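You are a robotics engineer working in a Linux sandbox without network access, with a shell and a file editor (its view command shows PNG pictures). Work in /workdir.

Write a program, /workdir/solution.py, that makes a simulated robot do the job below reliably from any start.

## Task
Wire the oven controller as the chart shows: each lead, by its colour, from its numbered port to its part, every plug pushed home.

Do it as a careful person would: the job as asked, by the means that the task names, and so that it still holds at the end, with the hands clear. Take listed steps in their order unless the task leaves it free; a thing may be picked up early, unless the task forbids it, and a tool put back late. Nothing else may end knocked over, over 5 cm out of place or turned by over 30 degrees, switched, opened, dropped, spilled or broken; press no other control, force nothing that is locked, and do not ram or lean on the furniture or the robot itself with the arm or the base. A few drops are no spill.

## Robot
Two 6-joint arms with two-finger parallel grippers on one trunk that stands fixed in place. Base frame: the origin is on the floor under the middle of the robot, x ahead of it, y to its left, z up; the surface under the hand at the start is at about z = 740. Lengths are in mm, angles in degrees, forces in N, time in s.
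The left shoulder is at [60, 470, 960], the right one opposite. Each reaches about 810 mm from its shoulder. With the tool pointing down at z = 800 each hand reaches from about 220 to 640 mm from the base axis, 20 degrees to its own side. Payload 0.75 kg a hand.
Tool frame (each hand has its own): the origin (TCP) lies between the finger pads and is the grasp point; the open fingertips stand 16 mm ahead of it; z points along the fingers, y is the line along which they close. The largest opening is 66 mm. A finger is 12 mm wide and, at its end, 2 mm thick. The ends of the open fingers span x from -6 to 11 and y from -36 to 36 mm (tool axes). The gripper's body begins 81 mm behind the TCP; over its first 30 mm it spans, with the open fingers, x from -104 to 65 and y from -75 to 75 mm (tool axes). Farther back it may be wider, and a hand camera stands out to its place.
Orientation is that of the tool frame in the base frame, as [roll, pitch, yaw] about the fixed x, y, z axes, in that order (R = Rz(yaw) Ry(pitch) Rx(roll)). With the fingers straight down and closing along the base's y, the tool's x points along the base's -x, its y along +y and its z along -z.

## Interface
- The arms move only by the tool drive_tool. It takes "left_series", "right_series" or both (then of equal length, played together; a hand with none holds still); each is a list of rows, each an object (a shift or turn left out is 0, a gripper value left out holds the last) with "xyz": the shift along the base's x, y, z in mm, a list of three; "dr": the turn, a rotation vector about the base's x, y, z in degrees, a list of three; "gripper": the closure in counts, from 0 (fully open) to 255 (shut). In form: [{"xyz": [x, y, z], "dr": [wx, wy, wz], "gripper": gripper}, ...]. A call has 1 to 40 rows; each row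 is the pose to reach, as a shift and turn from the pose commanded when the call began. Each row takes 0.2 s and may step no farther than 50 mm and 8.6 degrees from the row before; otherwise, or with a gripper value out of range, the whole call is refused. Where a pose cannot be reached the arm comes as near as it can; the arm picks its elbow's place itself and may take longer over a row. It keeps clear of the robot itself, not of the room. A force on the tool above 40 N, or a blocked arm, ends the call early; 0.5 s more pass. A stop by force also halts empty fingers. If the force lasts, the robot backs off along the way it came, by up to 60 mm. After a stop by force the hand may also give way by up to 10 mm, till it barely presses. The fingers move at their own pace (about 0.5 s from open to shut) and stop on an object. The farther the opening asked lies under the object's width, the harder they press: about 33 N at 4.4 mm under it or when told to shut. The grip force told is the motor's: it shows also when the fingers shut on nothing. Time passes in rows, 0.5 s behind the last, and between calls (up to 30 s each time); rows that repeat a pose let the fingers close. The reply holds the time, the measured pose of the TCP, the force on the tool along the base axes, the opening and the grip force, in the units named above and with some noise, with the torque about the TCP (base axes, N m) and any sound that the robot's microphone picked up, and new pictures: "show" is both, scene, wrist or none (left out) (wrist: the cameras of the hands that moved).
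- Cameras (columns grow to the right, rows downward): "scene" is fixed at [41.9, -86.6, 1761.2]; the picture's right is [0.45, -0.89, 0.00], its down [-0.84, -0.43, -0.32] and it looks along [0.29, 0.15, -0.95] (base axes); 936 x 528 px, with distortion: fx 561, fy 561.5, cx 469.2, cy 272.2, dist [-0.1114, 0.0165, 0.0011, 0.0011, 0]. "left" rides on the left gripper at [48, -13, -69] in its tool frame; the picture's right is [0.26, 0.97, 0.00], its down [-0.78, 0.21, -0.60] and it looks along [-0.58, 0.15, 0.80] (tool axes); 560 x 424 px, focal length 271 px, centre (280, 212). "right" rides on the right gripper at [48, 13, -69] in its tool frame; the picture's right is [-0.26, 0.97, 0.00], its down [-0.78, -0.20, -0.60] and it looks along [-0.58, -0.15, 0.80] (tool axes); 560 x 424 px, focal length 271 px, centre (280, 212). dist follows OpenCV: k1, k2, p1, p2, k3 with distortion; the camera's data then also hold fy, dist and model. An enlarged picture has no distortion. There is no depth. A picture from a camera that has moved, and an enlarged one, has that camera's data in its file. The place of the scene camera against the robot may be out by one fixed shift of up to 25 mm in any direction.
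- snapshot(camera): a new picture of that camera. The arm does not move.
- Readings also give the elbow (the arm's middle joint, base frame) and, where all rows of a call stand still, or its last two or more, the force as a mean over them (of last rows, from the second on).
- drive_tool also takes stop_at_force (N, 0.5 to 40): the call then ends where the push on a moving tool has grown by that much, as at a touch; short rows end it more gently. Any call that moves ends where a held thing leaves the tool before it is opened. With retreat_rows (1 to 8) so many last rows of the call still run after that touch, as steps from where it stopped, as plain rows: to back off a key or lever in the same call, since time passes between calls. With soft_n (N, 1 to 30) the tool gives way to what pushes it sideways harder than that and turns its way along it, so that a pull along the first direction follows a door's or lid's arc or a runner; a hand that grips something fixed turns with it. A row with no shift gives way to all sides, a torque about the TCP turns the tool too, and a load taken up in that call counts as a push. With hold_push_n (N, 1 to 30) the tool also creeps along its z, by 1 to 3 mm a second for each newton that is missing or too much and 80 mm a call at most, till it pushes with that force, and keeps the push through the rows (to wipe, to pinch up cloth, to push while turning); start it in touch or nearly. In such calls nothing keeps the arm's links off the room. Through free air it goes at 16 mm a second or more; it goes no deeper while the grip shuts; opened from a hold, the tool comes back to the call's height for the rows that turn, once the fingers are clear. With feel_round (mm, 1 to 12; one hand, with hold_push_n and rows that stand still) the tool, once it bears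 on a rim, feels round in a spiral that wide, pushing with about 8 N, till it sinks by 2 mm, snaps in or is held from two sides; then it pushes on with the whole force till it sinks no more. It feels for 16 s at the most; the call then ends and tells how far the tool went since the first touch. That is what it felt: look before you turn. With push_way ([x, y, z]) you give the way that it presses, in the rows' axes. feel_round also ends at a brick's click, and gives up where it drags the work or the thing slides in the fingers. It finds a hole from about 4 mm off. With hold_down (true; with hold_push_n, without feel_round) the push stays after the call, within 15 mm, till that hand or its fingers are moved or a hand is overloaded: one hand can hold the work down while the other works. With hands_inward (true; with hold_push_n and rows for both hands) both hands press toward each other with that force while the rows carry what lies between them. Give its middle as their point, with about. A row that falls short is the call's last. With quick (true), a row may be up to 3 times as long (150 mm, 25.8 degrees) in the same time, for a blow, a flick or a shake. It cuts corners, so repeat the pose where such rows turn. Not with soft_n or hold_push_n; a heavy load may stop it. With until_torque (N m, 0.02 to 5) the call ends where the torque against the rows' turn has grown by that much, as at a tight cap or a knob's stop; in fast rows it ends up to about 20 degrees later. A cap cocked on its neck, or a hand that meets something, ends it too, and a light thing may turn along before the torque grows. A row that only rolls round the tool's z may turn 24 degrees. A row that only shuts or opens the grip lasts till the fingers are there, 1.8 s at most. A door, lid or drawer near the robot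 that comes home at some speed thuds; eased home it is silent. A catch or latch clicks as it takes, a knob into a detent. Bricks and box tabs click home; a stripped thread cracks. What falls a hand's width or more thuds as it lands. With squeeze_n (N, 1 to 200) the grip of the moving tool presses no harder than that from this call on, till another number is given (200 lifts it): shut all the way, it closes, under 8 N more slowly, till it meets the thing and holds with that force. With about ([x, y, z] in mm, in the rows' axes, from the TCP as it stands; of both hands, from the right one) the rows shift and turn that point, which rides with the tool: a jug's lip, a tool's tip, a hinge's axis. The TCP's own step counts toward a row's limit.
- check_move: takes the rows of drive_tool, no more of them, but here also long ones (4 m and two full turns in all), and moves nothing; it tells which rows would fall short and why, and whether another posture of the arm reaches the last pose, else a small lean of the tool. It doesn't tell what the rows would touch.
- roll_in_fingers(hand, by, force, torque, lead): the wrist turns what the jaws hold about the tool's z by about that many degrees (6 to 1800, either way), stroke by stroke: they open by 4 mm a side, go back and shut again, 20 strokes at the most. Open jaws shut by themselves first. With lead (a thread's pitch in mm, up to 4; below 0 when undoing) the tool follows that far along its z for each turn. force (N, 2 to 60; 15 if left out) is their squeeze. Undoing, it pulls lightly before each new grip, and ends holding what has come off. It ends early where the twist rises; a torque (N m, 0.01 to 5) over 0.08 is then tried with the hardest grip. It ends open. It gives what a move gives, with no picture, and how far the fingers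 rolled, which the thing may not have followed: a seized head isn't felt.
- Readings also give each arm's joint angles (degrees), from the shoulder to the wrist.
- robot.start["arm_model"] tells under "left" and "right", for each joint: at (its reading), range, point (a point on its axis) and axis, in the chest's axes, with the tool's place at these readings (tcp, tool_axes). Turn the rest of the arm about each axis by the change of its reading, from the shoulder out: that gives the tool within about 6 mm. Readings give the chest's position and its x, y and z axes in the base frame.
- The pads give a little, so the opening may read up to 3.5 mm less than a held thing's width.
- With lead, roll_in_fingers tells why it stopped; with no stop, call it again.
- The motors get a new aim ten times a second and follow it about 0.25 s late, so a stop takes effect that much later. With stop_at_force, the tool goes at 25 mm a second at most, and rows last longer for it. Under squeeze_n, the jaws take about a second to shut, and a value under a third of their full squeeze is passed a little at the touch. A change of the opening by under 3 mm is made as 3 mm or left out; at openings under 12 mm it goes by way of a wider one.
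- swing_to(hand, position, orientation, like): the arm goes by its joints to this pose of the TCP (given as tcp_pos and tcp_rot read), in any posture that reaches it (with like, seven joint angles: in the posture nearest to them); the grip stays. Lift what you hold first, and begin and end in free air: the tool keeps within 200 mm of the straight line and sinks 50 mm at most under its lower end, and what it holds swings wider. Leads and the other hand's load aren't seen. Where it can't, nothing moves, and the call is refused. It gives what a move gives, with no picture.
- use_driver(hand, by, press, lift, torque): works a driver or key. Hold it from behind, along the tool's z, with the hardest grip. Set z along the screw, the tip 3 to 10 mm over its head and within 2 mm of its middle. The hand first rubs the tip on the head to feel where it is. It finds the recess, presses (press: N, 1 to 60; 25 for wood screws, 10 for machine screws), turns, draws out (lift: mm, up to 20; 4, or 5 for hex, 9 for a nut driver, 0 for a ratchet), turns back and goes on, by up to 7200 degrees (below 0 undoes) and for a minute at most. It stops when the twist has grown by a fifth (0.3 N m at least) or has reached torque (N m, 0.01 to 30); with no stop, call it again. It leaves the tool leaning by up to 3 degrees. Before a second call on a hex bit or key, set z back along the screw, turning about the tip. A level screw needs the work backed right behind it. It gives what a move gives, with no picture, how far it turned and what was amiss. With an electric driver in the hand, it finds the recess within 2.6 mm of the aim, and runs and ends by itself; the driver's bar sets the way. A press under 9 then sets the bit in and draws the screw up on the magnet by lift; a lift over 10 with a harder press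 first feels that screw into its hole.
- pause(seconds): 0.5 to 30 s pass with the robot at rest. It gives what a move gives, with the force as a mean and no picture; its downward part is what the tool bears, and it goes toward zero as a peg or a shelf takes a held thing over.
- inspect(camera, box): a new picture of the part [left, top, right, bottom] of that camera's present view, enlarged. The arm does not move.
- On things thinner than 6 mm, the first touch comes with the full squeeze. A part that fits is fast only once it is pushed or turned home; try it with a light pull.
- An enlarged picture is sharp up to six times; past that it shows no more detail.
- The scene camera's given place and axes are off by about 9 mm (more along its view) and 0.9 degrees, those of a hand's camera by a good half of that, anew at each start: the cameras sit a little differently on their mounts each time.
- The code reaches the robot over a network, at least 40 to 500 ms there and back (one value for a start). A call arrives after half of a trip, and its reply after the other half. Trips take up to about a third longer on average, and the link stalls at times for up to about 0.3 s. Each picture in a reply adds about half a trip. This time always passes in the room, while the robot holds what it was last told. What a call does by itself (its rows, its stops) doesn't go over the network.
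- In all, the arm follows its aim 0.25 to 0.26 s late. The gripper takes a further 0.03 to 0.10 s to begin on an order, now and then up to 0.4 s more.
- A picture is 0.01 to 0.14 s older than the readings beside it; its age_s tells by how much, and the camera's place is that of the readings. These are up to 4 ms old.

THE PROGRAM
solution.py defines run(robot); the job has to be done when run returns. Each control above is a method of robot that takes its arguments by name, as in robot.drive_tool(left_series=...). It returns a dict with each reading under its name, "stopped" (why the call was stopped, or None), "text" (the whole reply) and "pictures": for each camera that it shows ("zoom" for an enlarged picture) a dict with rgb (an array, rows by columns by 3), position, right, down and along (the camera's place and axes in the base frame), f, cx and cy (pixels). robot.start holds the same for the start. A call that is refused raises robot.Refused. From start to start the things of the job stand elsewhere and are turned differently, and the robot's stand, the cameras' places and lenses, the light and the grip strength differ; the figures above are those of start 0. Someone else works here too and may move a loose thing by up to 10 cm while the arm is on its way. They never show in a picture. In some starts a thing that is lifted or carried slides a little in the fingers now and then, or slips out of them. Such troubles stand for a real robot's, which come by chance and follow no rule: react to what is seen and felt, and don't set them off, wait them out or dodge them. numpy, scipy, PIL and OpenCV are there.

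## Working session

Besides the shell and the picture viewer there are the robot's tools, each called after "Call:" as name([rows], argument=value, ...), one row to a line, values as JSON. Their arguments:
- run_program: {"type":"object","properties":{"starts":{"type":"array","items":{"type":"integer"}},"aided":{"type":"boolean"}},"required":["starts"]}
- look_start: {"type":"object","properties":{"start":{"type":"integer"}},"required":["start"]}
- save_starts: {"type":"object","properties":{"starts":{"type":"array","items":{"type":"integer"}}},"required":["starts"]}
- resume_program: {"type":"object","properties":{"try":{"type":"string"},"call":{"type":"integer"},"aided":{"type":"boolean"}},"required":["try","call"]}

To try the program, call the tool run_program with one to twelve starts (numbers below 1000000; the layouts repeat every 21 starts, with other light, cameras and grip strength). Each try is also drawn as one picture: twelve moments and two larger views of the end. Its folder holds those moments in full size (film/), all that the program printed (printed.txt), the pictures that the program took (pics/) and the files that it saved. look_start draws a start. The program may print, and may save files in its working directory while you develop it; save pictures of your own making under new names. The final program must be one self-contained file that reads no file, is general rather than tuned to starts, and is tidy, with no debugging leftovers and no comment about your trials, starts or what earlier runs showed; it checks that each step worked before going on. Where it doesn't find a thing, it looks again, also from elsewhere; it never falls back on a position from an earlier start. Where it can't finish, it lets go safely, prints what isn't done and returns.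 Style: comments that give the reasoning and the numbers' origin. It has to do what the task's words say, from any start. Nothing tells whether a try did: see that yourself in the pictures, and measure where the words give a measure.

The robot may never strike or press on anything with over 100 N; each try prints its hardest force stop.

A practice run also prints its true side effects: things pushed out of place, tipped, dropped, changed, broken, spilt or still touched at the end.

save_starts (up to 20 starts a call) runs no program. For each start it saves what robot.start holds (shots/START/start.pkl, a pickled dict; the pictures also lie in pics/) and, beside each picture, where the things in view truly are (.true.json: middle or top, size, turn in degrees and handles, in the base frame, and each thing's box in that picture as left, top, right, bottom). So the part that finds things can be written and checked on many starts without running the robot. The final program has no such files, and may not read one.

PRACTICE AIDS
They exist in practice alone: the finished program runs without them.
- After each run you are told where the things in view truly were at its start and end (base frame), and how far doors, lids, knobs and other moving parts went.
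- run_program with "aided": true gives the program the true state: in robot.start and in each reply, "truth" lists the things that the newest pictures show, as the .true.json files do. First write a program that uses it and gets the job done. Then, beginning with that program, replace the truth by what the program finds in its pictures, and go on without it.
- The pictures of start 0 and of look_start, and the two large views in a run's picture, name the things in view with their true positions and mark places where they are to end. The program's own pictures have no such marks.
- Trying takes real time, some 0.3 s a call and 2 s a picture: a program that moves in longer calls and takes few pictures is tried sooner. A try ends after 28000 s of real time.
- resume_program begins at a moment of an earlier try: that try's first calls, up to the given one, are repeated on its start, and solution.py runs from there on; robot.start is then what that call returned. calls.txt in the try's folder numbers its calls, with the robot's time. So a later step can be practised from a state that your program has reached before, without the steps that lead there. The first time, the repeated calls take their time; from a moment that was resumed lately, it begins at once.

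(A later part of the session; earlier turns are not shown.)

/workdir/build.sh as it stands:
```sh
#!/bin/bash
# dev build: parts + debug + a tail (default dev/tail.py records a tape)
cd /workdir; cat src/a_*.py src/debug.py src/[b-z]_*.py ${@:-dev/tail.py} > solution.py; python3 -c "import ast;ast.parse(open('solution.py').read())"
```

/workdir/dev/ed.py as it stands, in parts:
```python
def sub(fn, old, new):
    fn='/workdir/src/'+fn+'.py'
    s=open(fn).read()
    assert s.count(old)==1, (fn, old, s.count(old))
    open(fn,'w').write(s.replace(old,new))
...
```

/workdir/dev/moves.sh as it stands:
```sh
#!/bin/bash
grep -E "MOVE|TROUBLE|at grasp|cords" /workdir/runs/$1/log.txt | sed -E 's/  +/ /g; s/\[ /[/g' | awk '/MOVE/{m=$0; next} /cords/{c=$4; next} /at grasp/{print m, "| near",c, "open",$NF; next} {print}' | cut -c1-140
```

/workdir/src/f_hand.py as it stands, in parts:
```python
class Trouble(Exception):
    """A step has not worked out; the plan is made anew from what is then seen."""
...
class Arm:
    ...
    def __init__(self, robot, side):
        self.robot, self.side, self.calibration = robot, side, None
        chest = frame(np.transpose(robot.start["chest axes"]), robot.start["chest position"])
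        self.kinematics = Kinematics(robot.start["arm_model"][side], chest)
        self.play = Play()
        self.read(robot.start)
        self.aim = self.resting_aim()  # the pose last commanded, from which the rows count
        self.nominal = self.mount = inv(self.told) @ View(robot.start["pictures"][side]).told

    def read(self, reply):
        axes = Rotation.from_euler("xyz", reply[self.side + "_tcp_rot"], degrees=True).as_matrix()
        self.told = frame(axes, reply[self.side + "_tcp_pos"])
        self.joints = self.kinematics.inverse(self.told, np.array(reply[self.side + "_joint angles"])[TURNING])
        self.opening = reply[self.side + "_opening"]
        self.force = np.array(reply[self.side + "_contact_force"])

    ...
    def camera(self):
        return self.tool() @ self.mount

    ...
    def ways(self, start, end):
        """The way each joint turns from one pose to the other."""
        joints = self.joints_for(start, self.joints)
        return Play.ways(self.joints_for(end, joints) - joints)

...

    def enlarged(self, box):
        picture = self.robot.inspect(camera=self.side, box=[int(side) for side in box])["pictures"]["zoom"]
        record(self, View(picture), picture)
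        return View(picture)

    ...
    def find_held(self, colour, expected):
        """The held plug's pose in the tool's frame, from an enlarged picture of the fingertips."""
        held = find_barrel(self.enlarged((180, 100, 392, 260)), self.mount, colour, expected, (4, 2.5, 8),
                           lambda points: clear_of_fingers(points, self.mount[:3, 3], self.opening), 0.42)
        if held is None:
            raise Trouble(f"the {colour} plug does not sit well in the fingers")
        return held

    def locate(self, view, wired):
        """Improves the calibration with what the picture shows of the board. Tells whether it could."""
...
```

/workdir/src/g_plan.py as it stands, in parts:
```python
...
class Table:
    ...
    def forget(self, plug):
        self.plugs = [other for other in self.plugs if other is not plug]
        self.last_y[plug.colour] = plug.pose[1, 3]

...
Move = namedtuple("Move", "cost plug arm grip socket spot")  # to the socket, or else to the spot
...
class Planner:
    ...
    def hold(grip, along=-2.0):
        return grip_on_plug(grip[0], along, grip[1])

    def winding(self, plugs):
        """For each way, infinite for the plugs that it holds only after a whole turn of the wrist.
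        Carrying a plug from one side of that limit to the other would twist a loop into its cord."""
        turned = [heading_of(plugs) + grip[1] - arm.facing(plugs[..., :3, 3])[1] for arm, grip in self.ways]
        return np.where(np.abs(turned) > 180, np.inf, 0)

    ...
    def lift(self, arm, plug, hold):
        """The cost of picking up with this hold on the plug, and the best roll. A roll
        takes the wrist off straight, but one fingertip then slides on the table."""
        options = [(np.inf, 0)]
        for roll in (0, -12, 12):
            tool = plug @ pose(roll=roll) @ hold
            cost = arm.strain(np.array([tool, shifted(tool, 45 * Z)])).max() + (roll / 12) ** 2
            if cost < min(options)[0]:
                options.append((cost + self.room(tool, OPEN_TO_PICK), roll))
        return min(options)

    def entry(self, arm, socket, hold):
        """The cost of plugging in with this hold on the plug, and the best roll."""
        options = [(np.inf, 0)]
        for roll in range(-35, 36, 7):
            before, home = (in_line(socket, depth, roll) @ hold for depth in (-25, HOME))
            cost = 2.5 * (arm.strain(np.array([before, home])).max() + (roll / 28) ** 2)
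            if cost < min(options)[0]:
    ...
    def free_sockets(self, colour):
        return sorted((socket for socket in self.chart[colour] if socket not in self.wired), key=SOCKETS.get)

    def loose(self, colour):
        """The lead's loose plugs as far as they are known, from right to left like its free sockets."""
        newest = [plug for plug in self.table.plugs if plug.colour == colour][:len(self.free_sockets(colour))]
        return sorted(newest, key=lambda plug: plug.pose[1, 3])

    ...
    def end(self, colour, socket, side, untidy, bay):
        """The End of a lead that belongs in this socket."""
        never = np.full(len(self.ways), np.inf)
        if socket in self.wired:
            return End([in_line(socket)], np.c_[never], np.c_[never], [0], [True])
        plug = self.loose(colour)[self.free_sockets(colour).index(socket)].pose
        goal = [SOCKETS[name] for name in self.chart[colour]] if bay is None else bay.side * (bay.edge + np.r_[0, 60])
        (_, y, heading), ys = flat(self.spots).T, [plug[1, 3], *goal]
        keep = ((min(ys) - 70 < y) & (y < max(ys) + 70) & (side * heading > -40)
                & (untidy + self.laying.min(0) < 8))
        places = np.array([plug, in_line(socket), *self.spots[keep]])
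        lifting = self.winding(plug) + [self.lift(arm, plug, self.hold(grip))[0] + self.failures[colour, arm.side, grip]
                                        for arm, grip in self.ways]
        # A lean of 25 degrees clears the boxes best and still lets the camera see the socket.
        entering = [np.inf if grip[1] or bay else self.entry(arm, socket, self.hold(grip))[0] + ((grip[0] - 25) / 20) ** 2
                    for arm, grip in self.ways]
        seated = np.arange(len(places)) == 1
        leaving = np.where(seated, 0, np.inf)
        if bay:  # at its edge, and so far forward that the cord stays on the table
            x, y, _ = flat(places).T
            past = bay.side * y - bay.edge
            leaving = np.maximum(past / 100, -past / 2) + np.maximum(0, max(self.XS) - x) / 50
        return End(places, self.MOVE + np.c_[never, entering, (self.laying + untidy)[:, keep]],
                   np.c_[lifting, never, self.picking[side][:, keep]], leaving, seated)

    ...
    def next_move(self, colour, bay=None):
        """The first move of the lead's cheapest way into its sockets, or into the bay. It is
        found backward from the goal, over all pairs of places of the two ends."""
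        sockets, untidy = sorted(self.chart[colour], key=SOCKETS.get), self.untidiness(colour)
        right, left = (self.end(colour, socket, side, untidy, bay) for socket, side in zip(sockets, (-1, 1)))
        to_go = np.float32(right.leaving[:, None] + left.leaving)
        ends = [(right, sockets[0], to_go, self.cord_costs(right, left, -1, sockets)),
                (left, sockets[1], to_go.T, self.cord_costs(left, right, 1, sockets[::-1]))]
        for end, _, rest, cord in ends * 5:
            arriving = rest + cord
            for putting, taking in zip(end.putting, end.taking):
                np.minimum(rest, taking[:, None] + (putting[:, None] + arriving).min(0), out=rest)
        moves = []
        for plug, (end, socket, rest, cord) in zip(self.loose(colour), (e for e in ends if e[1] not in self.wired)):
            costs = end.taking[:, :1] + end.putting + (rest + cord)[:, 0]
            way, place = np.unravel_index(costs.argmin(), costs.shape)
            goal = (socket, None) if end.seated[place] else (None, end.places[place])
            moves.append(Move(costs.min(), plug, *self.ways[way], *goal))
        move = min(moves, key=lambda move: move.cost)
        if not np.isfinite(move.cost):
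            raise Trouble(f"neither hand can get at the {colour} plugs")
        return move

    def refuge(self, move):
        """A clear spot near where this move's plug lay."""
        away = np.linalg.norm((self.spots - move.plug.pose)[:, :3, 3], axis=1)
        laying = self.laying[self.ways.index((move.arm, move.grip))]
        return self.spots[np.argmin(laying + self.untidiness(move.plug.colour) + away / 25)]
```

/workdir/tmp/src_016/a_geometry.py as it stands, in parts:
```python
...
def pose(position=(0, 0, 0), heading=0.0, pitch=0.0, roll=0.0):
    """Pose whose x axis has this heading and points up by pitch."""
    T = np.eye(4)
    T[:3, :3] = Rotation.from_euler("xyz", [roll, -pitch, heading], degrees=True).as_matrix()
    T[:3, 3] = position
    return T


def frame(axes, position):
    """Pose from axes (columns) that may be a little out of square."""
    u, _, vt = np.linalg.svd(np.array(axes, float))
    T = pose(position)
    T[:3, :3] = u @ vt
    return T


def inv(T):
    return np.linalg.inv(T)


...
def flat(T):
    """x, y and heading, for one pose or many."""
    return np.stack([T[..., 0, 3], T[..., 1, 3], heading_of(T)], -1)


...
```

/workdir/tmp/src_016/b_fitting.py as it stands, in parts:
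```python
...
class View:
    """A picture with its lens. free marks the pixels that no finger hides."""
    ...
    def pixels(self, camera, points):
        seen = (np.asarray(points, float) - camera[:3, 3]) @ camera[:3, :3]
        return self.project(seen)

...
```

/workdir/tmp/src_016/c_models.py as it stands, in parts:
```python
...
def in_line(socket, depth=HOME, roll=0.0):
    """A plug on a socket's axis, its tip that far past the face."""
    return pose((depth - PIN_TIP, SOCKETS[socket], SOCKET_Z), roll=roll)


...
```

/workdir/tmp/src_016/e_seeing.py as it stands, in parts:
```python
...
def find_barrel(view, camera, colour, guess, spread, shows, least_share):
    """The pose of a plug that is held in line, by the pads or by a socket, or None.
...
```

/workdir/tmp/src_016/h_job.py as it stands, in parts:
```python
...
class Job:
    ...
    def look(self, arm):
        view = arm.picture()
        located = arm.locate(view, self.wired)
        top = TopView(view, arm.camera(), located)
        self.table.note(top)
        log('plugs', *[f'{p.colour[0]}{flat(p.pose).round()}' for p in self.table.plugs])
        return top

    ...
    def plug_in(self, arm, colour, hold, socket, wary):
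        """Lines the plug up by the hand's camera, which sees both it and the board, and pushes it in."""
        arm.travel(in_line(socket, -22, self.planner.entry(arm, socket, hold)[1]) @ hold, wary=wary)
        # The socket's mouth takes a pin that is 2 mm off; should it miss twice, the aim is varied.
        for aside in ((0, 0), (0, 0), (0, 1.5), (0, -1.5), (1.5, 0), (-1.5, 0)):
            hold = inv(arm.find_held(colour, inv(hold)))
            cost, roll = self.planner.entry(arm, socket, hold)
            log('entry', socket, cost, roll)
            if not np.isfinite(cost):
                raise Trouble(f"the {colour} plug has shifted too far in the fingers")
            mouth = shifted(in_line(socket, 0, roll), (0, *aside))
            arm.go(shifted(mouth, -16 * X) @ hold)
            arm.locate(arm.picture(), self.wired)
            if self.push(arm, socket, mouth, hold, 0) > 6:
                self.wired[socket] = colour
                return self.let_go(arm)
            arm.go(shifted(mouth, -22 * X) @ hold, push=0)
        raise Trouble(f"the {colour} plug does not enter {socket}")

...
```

```bash
cd /workdir && python3 - <<'EOF'
exec(open('dev/ed.py').read())
sub('g_plan','''        return min(options)

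    def entry(''','''        return min(options)

    def lifting(self, plug):
        """The cost of picking this plug up in each way; one that has failed before is dearer."""
        return self.winding(plug.pose) + [self.lift(arm, plug.pose, self.hold(grip))[0]
                                          + self.failures[plug.colour, arm.side, grip] for arm, grip in self.ways]

    def entry(''')
sub('g_plan',"""        lifting = self.winding(plug) + [self.lift(arm, plug, self.hold(grip))[0] + self.failures[colour, arm.side, grip]
                                        for arm, grip in self.ways]
""","")
sub('g_plan',"[self.free_sockets(colour).index(socket)].pose\n","[self.free_sockets(colour).index(socket)]\n")
sub('g_plan',"flat(self.spots).T, [plug[1, 3], *goal]","flat(self.spots).T, [plug.pose[1, 3], *goal]")
sub('g_plan',"np.array([plug, in_line(socket), *self.spots[keep]])","np.array([plug.pose, in_line(socket), *self.spots[keep]])")
sub('g_plan',"np.c_[lifting, never,","np.c_[self.lifting(plug), never,")
sub('g_plan',"""        move = min(moves, key=lambda move: move.cost)
        if not np.isfinite(move.cost):
            raise Trouble(f"neither hand can get at the {colour} plugs")
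        return move
""","""        move = min(moves, key=lambda move: move.cost)
        return move if np.isfinite(move.cost) else self.tow(colour, untidy)

    def tow(self, colour, untidy):
        \"\"\"For a lead with a plug out of reach: a move of the other one that draws it forward by the cord.\"\"\"
        for plug, stray in permutations(self.loose(colour), 2):
            span = np.linalg.norm((self.spots - stray.pose)[:, :3, 3], axis=1)
            costs = self.lifting(plug)[:, None] + self.laying + untidy + ((span - 420) / 20) ** 2 - self.spots[:, 0, 3] / 10
            way, place = np.unravel_index(costs.argmin(), costs.shape)
            if np.isfinite(costs.min()):
                return Move(costs.min(), plug, *self.ways[way], None, self.spots[place])
        for plug in self.loose(colour):
            self.table.forget(plug)  # it may have been seen wrongly
        raise Trouble(f"neither hand can get at the {colour} plugs")
""")
EOF
./build.sh; ls dev; cat dev/tail_res*.py 2>/dev/null | head -40; cat src/e_seeing.py
```

```text
board0.py
common.py
core0.py
ed.py
fing0.py
held_data.py
kin0.py
leads.py
moves.sh
old_e_hand.py
pics.py
plot.py
plug0.py
push.py
reach.py
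replay.py
show.sh
t1.py
t10.py
t11.py
t12.py
t13.py
t14.py
t15.py
t16.py
t17.py
t18.py
t19.py
t2.py
t20.py
t21.py
t22.py
t23.py
t24.py
t25.py
t26.py
t27.py
t28.py
t29.py
t3.py
t30.py
t31.py
t32.py
t33.py
t34.py
t35.py
t36.py
t37.py
t38.py
t39.py
t4.py
t40.py
t41.py
t42.py
t43.py
t44.py
t45.py
t46.py
t47.py
t48.py
t5.py
t50.py
t51.py
t52.py
t53.py
t54.py
t55.py
t56.py
t57.py
t6.py
t7.py
t8.py
t9.py
tail.py
truth.py
txt.py
x1.py
x2.py
x3.py
x4.py
x5.py
x6.py
# ---------------------------------------------------------------- finding things


def board_score(view, camera):
    """A score for many changes of the camera's pose: how well the board's colours then fit."""
    points, expected = board_patches(camera[:3, 3])
    tones = view.tones()

    def score(changes):
        uv = view.pixels_for(camera, changes, points)
        return (view.shows(uv) * (likeness(sample(tones, uv), expected) - 0.4)).sum(1)
    return score


def find_board(view, seed):
    """The board's place and heading in the base frame, roughly, from the scene camera.
    The search spreads over what the arms can reach of a table at z = 740."""
    guess = pose((520, 0, 740))
    camera = inv(guess) @ view.told
    score = board_score(view, camera)

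    def fitness(places):
        rotvec = np.outer(-places[:, 2], Z)
        eyes = np.einsum("nij,nj->ni", turn(rotvec), camera[:3, 3] - places * [1, 1, 0])
        return score(np.c_[rotvec, eyes - camera[:3, 3]]) - places[:, 2] ** 2

    best, _ = search(fitness, np.array([70, 130, 3.0]), [(1, 4000), (0.3, 1000), (0.1, 500), (0.03, 300)], seed)
    return guess[:3, 3] + best * [1, 1, 0], best[2]


def read_chart(view, camera):
    """{colour: (port, part)} from a picture of the chart, or None if it does not read clearly."""
    def pixels(places, points):
        cards = np.array([pose((170 + x, 20 + y, z), heading, -CARD_LEAN) for x, y, z, heading in places])
        return np.clip(view.pixels(camera, np.einsum("nij,pj->npi", cards[:, :3, :3], points) + cards[:, None, :3, 3]), -9, 9999)

    # The weakest of red, green and blue tells any ink, yellow too, from paper.
    weakest = np.log(cv2.GaussianBlur(view.rgb, (0, 0), 1).min(2) + 12)
    ink = np.float32(np.clip(3 * (np.percentile(weakest, 95) - weakest) - 0.7, 0, 1))
    paper = np.vstack([on_card(range(-50, 121, 20), np.r_[ROW_Z - 20, 262]), on_card((-202, 202), range(70, 300, 20)),
                       on_card(range(-180, 181, 20), (297,))])
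    inked = np.vstack([on_card(ICON_YS + FRAME_YS, np.r_[ROW_Z - 6, ROW_Z + 6]), on_card((DIGIT_Y,), ROW_Z)])

    def contrast(places):
        return sample(ink, pixels(places, inked)).mean(1) - sample(ink, pixels(places, paper)).mean(1)

    place, score = search(contrast, np.array([40, 70, 5, 9.0]), [(1, 10000), (0.3, 2000), (0.1, 1000), (0.03, 400)])

    def tone_at(ys, zs):
        uv = pixels([place], on_card(ys, zs))[0]
        return np.median(tone(sample(view.rgb, uv)[view.shows(uv)]), axis=0) if view.shows(uv).sum() >= 4 else np.zeros(3)

    # Against the paper, a frame is as dark as its box would be against grey 170.
    frames = {part: tone(BOXES[part][5]) - tone([170] * 3) for part in PARTS}
    hues, chart = {**HUES, "white": (0, 0)}, {}
    for row, z in enumerate(ROW_Z):
        white = tone_at(range(-20, 81, 20), (z + 20,))
        lead, rim = (tone_at(ys, (z - 5, z, z + 5)) - white for ys in (ICON_YS, FRAME_YS))
        colour = min(hues, key=lambda name: np.linalg.norm(lead[1:] - hues[name]))
        chart[colour] = f"port {row + 1}", min(frames, key=lambda name: np.linalg.norm(rim - frames[name]))
        log('row', lead, rim, chart[colour], np.linalg.norm(lead[1:] - hues[colour]), np.linalg.norm(rim - frames[chart[colour][1]]))
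    log('chart', place, score)
    every_socket_once = sorted(sum(chart.values(), ())) == sorted(SOCKETS)
    return chart if every_socket_once and score > 0.55 else None


def find_mount(view, nominal, opening, seed):
    """Where a hand camera really sits, from the fingers' edges, and the part of them that was found."""
    model = finger_outline(opening)
    brightness = np.log(view.rgb.mean(2) + 20)

    def contrast(changes):
        outside, inside = (sample(brightness, view.pixels_for(nominal, changes, points))
                           for points in (model[0] + model[2], model[0] - model[2]))
        return np.clip(outside - inside, -0.5, 0.5).sum(1)

    spread = np.repeat([0.4, 5.0], 3)  # a good half of the scene camera's error
    rough, _ = search(contrast, spread * [1, 1, 1, 1.6, 1.6, 1.6], [(1, 15000), (0.4, 3000), (0.15, 1000)], seed)
    fit = Fit([view], lambda eye: model, lambda x: nudge(nominal, x), np.diag(spread ** 2), (5, 4, 3, 2, 2), rough)
    log('mount', fit.x, fit.found, fit.share)
    return nudge(nominal, fit.x), fit.share


def fit_plug(view, camera, colour, guess, spread, reaches):
    """A plug's pose near guess and its Fit. spread is for x, y, z, heading and pitch."""
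    def place(x):
        return guess @ pose(x[:3], x[3], x[4])
    fit = Fit([view], lambda eye: plug_outline(eye, colour), lambda x: inv(place(x)) @ camera,
              np.diag(np.square(spread)), reaches)
    return place(fit.x), fit


def find_barrel(view, camera, colour, guess, spread, shows, least_share):
    """The pose of a plug that is held in line, by the pads or by a socket, or None.
    spread tells how far it may have slid, sunk and pitched from guess, shows(points)
    what is not hidden."""
    def outline(eye, plug):
        model = plug_outline(eye, colour)
        return model[:, shows(carry(plug, model[0]))]

    local, spread = inv(guess) @ camera, np.array(spread, float)
    points, _, outward, steps = outline(local[:3, 3], guess)
    if len(points) < 22:
        return None
    pixel = np.linalg.norm(local[:3, 3]) / view.f  # mm
    soft = cv2.GaussianBlur(view.rgb, (0, 0), max(0.22 / pixel, 0.6))

    def contrast(slips):
        rotvec = np.outer(slips[:, 2], Y)
        eyes = np.einsum("nij,nj->ni", turn(rotvec), local[:3, 3] - slips[:, [0, 0, 1]] * [1, 0, 1])
        changes = np.c_[rotvec, eyes - local[:3, 3]]
        outside, inside = (sample(soft, view.pixels_for(local, changes, points + way * outward))
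                           for way in (0.5, -0.5))
        rise = np.where(steps.any(1), ((outside - inside) * steps).sum(2), np.linalg.norm(outside - inside, axis=2))
        return np.tanh(rise / 20).sum(1) - 0.3 * ((slips / spread) ** 2).sum(1)

    (x, z, pitch), _ = search(contrast, spread, [(1, 3000), (0.25, 800), (0.08, 400)])
    rough = guess @ pose((x, 0, z), pitch=pitch)

    def place(x):
        return rough @ pose(x[:3], x[3], x[4])
    fit = Fit([view], lambda eye: outline(eye, rough), lambda x: inv(place(x)) @ camera,
              np.diag(np.square([1.5, 0.5, spread[1] / 2, 0.8, spread[2] / 2])),
              np.array([2.5, 1.5, 1, 0.8]) * max(view.f / 271, 2))
    log('barrel', colour, np.array([x, z, pitch]), fit.x, fit.found, fit.share)
    return place(fit.x) if fit.found >= 22 and fit.share > least_share else None


Plug = namedtuple("Plug", "colour pose")


class TopView:
    """The table in front of the board as if seen from straight above, a pixel to
    the mm, at the height of a lying plug's axis. Rows run along x, columns along y."""

    CORNER, SHAPE = np.array([-330.0, -680.0]), (330, 1290)
    GRID = np.dstack([*(np.indices(SHAPE) + CORNER[:, None, None]), np.full(SHAPE, BARREL_RADIUS)])

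    def __init__(self, view, camera, located=False):
        self.view, self.camera = view, camera
        self.located = located  # whether the board showed well enough to confirm the camera's pose
        uv = np.clip(view.pixels(camera, self.GRID), -9, 9999)
        sight = self.GRID - camera[:3, 3]
        # Beyond 1.6 mm a pixel, or seen flatter than 30 degrees, a barrel is too vague.
        self.seen = view.shows(uv) & (np.linalg.norm(sight, axis=2) < min(1.6 * view.f, 2 * camera[2, 3]))
        tones = sample(view.tones(), uv) * self.seen[..., None]
        filled = np.where(self.seen, tones[..., 0], np.median(tones[..., 0][self.seen]) if self.seen.any() else 0)
        surround = cv2.medianBlur(np.uint8(np.clip(filled * 80 + 160, 0, 255)), 61) / 80 - 2
        self.colours = {c: shares * self.seen for c, shares in colour_maps(tones, surround).items()}
        self.dark = np.float32(np.clip(2.5 * (surround - filled) - 0.5, 0, 1))

    @classmethod
    def at(cls, image, places, points):
        """A map's values at points (x, y) of a thing, for each of its places (x, y, heading)."""
        points, places = np.asarray(points, float), np.atleast_2d(places)
        turned = np.exp(1j * np.radians(places[:, 2:])) * (points[:, 0] + 1j * points[:, 1])
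        rows, columns = places[:, :1] + turned.real, places[:, 1:2] + turned.imag
        return sample(image, np.stack([columns - cls.CORNER[1], rows - cls.CORNER[0]], -1))

    def shows(self, plug):
        corners = [(x, y) for x in (SLEEVE_END, 22) for y in (-BARREL_RADIUS, BARREL_RADIUS)]
        return self.at(np.float32(self.seen), flat(plug), corners).min() > 0.5

    def behind(self, colour, points, plug):
        """How much of this colour, the plug's own barrel apart, shows in the line of
        sight through points at any height; NaN where unseen."""
        eye = self.camera[:3, 3]
        landing = eye + (points - eye) * (eye[2] - BARREL_RADIUS) / (eye[2] - points[..., 2:])
        uv = np.clip(landing[..., 1::-1] - self.CORNER[::-1], -9, 9999)
        inside = ((uv > 0) & (uv < self.SHAPE[::-1])).all(-1) & (sample(np.float32(self.seen), uv) > 0.99)
        own = (colour == plug.colour) & (np.abs(carry(inv(plug.pose), landing)) < (21, 12, 9)).all(-1)
        return np.where(inside, sample(self.colours[colour], uv) * ~own, np.nan)

    def plug_score(self, colour, places):
        """Colour on the barrel, none beside it or on the pin, a dark sleeve, then the cord."""
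        def mean(image, xs, ys):
            return self.at(image, places, [(x, y) for x in xs for y in ys]).mean(1)
        shares = self.colours[colour]
        return (mean(shares, (-11, -6, 0, 6, 11), (-4.5, 0, 4.5)) - mean(shares, (-10, 0, 10), (-11, 11))
                - 0.5 * mean(shares, (20, 24, 28), (-3, 3)) + 0.2 * mean(shares, (-29, -32), (-1, 1))
                + 0.5 * mean(self.dark * (1 - shares), (-22, -20, -18), (-1, 1)))

    def plugs(self):
        """The plugs that lie in view, the clearest first."""
        found = []
        for colour, shares in self.colours.items():
            # A barrel fills a square of 9 mm, a cord of 4 mm does not.
            solid = np.uint8(cv2.blur(shares, (9, 9)) > 0.7)
            count, _, sizes, middles = cv2.connectedComponentsWithStats(solid)
            for k in sorted(range(1, count), key=lambda k: -sizes[k, cv2.CC_STAT_AREA])[:6]:
                start = np.r_[middles[k, ::-1] + self.CORNER, 0]
                best, score = search(lambda x: self.plug_score(colour, start + x), np.array([5, 5, 120.0]),
                                     [(1, 1500), (0.15, 300), (0.04, 150)])
                x, y, heading = start + best
                guess = pose((x, y, BARREL_RADIUS), heading)
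                if score < 0.9 or not self.shows(guess) or any(apart(guess, other.pose) < 12 for _, other in found):
                    continue
                plug, fit = fit_plug(self.view, self.camera, colour, guess, (2, 2, 0.7, 6, 2), (4, 3, 2, 2))
                log('  blob', colour, np.array([x, y, wrapped(heading)]), score, fit.x, fit.found, fit.share)
                # What seems to lie partly inside the board is plugged in, or is a piece of the board.
                inside = carry(plug, [PIN_TIP * X, (SLEEVE_END - 15) * X])[:, 0].max() > 6
                if fit.found >= 35 and fit.share > 0.5 and not inside:
                    found.append((score + fit.share, Plug(colour, lying(plug))))
        return [plug for _, plug in sorted(found, key=lambda pair: -pair[0])]


class Cords:
    """The cords round a lying plug. A cord is where every view shows its
    colour in the line of sight, which finds hanging ones as well as lying ones."""

    GRID = np.stack(np.meshgrid(np.arange(-24, 47, 2), np.arange(-20, 21, 2), np.arange(-4, 39, 3),
                                indexing="ij"), -1)

    def __init__(self, plug, tops):
        points = carry(plug.pose, self.GRID)
        agreed = [np.fmin.reduce([top.behind(colour, points, plug) for top in tops]) for colour in COLOURS]
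        agreed = np.nan_to_num(agreed)
        filled = agreed.max(0)
        self.foreign = np.delete(agreed, COLOURS.index(plug.colour), 0).max((0, 3))
        self.x, self.y = self.GRID[..., 0, 0], self.GRID[..., 0, 1]
        self.any_height = filled.max(2)
        self.low = (filled * (self.GRID[..., 2] < 11)).max(2)  # on the table or on the barrel

    def near(self):
        """Whether another lead's cord comes where the fingers or the pin could catch it."""
        return (self.foreign[(np.abs(self.y) <= 14) & (self.x > -14)] > 0.5).sum() >= 4

    def way_in(self, random):
        """Where along the barrel, and how far aside, the shut fingertips come down
        clear of cords. A little behind the middle leaves room to slide under the push."""
        def cost(along, aside):
            lengthwise = np.exp(-((self.x - along) / 8) ** 4)
            tips, swept = lengthwise * np.exp(-((self.y - aside) / 5) ** 2), lengthwise * (np.abs(self.y) < 15)
            return (np.average(self.any_height, weights=tips) + 2 * np.average(self.low, weights=swept)
                    + ((along + 2) / 30) ** 2 + (aside / 40) ** 2 + 0.01 * random.random())
        return min(((along, aside) for along in range(-8, 5, 2) for aside in range(-8, 9, 2)), key=lambda at: cost(*at))
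```

```bash
cd /workdir && python3 - <<'EOF'
exec(open('dev/ed.py').read())
sub('f_hand','''        self.nominal = self.mount = inv(self.told) @ View(robot.start["pictures"][side]).told
''','''        self.first_view = View(robot.start["pictures"][side])
        self.nominal = self.mount = inv(self.told) @ self.first_view.told
''')
sub('f_hand','''    def enlarged(self, box):
        picture = self.robot.inspect(camera=self.side, box=[int(side) for side in box])["pictures"]["zoom"]
''','''    def enlarged(self, camera, point, half):
        """A picture of what lies within half (pixels across and down) of point; camera is in the same frame."""
        middle = np.clip(self.first_view.pixels(camera, point), half, self.first_view.size - half)
        box = [int(side) for side in np.r_[middle - half, middle + half]]
        picture = self.robot.inspect(camera=self.side, box=box)["pictures"]["zoom"]
''')
sub('f_hand','''        held = find_barrel(self.enlarged((180, 100, 392, 260)), self.mount, colour, expected, (4, 2.5, 8),
''','''        view = self.enlarged(self.mount, expected[:3, 3], (106, 80))
        held = find_barrel(view, self.mount, colour, expected, (4, 2.5, 8),
''')
sub('h_job','''            view = arm.picture()
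            arm.locate(view, self.wired)
            half = np.array([150, 110])  # pixels; the card with 100 mm to spare on each side
            centre = np.clip(view.pixels(arm.camera(), middle), half, view.size - half)
            view = arm.enlarged([*centre - half, *centre + half])
''','''            arm.locate(arm.picture(), self.wired)
            view = arm.enlarged(arm.camera(), middle, (150, 110))  # the card, with 100 mm to spare on each side
''')
EOF
./build.sh; sed -n 1,75p src/b_fitting.py; dev/moves.sh 016_start28 | cut -c1-120; grep -c . runs/016_start28/log.txt
```

```text
# ---------------------------------------------------------------- pictures


def tone(rgb):
    """Brightness and two hue values as logarithms, so that exposure and colour
    cast only add a constant. The 12 keeps the grain of dark pixels down."""
    r, g, b = np.moveaxis(np.log(np.asarray(rgb, np.float32) + 12), -1, 0)
    return np.stack([(r + g + b) / 3, r - g, g - b], -1)


def sample(image, uv):
    """Image values at sub-pixel places."""
    flat = np.float32(uv).reshape(-1, uv.shape[-2], 2)
    values = cv2.remap(image, flat[..., 0], flat[..., 1], cv2.INTER_LINEAR,
                       borderMode=cv2.BORDER_REPLICATE)
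    return values.reshape(uv.shape[:-1] + image.shape[2:])


class View:
    """A picture with its lens. free marks the pixels that no finger hides."""

    def __init__(self, picture):
        self.f = float(picture["f"])
        self.centre = np.array([picture["cx"], picture["cy"]], float)
        rgb = picture["rgb"]
        if "dist" in picture:
            lens = np.array([[self.f, 0, self.centre[0]],
                             [0, picture.get("fy", self.f), self.centre[1]], [0, 0, 1]])
            square = lens.copy()
            square[1, 1] = self.f
            rgb = cv2.undistort(rgb, lens, np.array(picture["dist"], float), None, square)
        self.rgb = rgb.astype(np.float32)
        self.size = np.array(rgb.shape[1::-1])
        self.free = np.ones(rgb.shape[:2], np.float32)
        axes = np.column_stack([picture["right"], picture["down"], picture["along"]])
        self.told = frame(axes, picture["position"])

    def pixels(self, camera, points):
        seen = (np.asarray(points, float) - camera[:3, 3]) @ camera[:3, :3]
        return self.project(seen)

    def project(self, seen):
        return self.centre + self.f * seen[..., :2] / np.maximum(seen[..., 2:], 1e-3)

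    def pixels_for(self, camera, changes, points):
        """The points' pixels for each of many changes of the camera's pose."""
        eyes, axes = camera[:3, 3] + changes[:, 3:], turn(changes[:, :3]) @ camera[:3, :3]
        return np.clip(self.project((points - eyes[:, None]) @ axes), -9, 9999)

    def rays(self, camera, uv):
        flat = (np.asarray(uv, float) - self.centre) / self.f
        return np.concatenate([flat, np.ones_like(flat[..., :1])], -1) @ camera[:3, :3].T

    def shows(self, uv):
        inside = ((uv > 2) & (uv < self.size - 3)).all(-1)
        return inside & (sample(self.free, np.clip(uv, -9, 9999)) > 0.5)

    def tones(self):
        """Tone of each pixel against the grey that fills most of a picture: the table."""
        tones = tone(self.rgb)
        some = tones[::4, ::4][self.free[::4, ::4] > 0.5]
        grey = some[(np.hypot(some[:, 1], some[:, 2]) < 0.22) & (some[:, 0] > 4.2)]
        return tones - np.median(grey if len(grey) > 50 else some, axis=0)


class Outline:
    """Points on a thing's visible edges, each with the edge's direction, the way
    out of the thing, and how the colour changes that way (zero: unknown)."""

    def __init__(self):
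        self.pieces = []

    def add(self, points, along, outward, step=(0, 0, 0), keep=True):
        columns = [np.broadcast_to(np.array(c, float), points.shape)
                   for c in (points, along, outward, unit(step))]
[18 23s] MOVE green [-80.38 -357.94 9.39] right (8, 0) [-112. -612. 0.] 5.94 (-1, 549) | near False open 12.5
[33 43s] MOVE green [-89.05 -317.12 61.71] right (0, 180) [-212. -564. -25.] 5.76 (-1, 549) | near False open 12.5
[90 130s] MOVE yellow [-73.37 -232.14 -23.67] right (0, 180) [-112. -468. 25.] 6.19 (-1, 445) | near False open 12.5
[107 173s] MOVE yellow [-162.51 -478.4 -149.63] right (0, 0) [-112. -516. 0.] 9.14 (-1, 445) | near True open 12.5
[140 220s] TROUBLE the right hand was held back
[145 227s] TROUBLE the right hand was held back
[150 233s] TROUBLE the right hand was held back
[155 240s] TROUBLE the right hand was held back
[161 248s] MOVE yellow [-77.15 -256.13 43.48] right (8, 0) [-152. -444. 25.] 4.89 (-1, 445) | near False open 12.5
[179 270s] MOVE white [-100.95 144.83 27.27] left (0, 0) [-172. 204. -25.] 9.05 (1, 130) | near False open 12.5
[194 291s] MOVE white [-76.89 98.94 23.14] left (8, 0) [-112. 132. 25.] 4.54 (1, 130) | near False open 12.5
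[210 316s] MOVE blue [-149.15 1.53 -18.83] right (25, 0) GAS 5.66 None | near False open 12.5
[248 362s] MOVE blue [-116.15 30.53 34.11] left (25, 0) port 1 2.68 None | near False open 12.7
[286 406s] MOVE white [-105.41 132.7 58.21] left (30, 0) [-112. -108. 0.] 12.18 None | near False open 12.5
[302 432s] MOVE white [-163.84 192.73 69.99] left (30, 0) [-112. -60. -25.] 8.99 None | near True open 12.5
[338 480s] MOVE white [-104.69 -109.38 -20.47] right (20, 0) ALARME 6.2 None | near False open 12.5
[376 524s] MOVE white [-53.06 -105.52 86.6 ] right (20, 0) port 5 3.9 None | near False open 12.7
[418 577s] MOVE red [-62.2 250.18 30.94] left (8, 0) [-192. -36. 25.] 10.4 None | near False open 12.5
[435 604s] MOVE red [-116.79 244.82 49.4 ] left (30, 0) port 3 7.59 None | near False open 12.5
[474 652s] MOVE red [-187.15 -40.42 -26.86] right (20, 0) FAISCA 2.64 None | near False open 12.5
[512 697s] MOVE yellow [-148.97 -443.15 4.71] right (0, 0) [-212. -276. 0.] 17.13 None | near False open 12.5
[528 720s] MOVE yellow [-117.65 -513.25 -66.64] right (15, 180) [-192. -372. -25.] 14.79 None | near False open 12.5
[545 748s] MOVE yellow [-215.2 -276.68 44.39] right (0, 0) [-212. 12. 25.] 12.08 None | near True open 12.5
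[590 797s] MOVE yellow [-191.89 -325.37 -95.51] right (30, 0) port 4 7.92 None | near True open 12.5
[649 868s] MOVE yellow [-208.52 11.61 78.02] left (20, 0) SONDA 3.08 None | near True open 12.5
[719 952s] TROUBLE the right hand was held back
[724 959s] TROUBLE the right hand was held back
[726 962s] MOVE green [-267.17 -538.37 168.27] right (30, 0) [-192. -348. -25.] 24.88 None | near True open 12.5
[763 1014s] MOVE green [-82.68 -605.91 -58.19] right (15, 180) [-212. -420. -25.] 20.27 None | near False open 12.5
[817 1091s] MOVE green [-222.89 -362.6 -176.95] right (0, 0) [-232. -84. 25.] 18.75 None | near False open 12.7
[835 1124s] MOVE green [-241.33 -357.13 -64.14] right (15, 180) [-192. -156. -25.] 16.15 None | near True open 12.7
[872 1170s] MOVE green [-248.65 -98.42 35.6 ] left (15, 180) [-112. 132. 0.] 11.89 None | near True open 12.5
[911 1218s] MOVE green [-184.43 -148.28 -72.55] left (30, 0) port 2 5.92 None | near True open 12.3
[969 1281s] MOVE green [-109.49 133.88 87.61] left (20, 0) FONTE 2.73 None | near True open 12.7
2817
```

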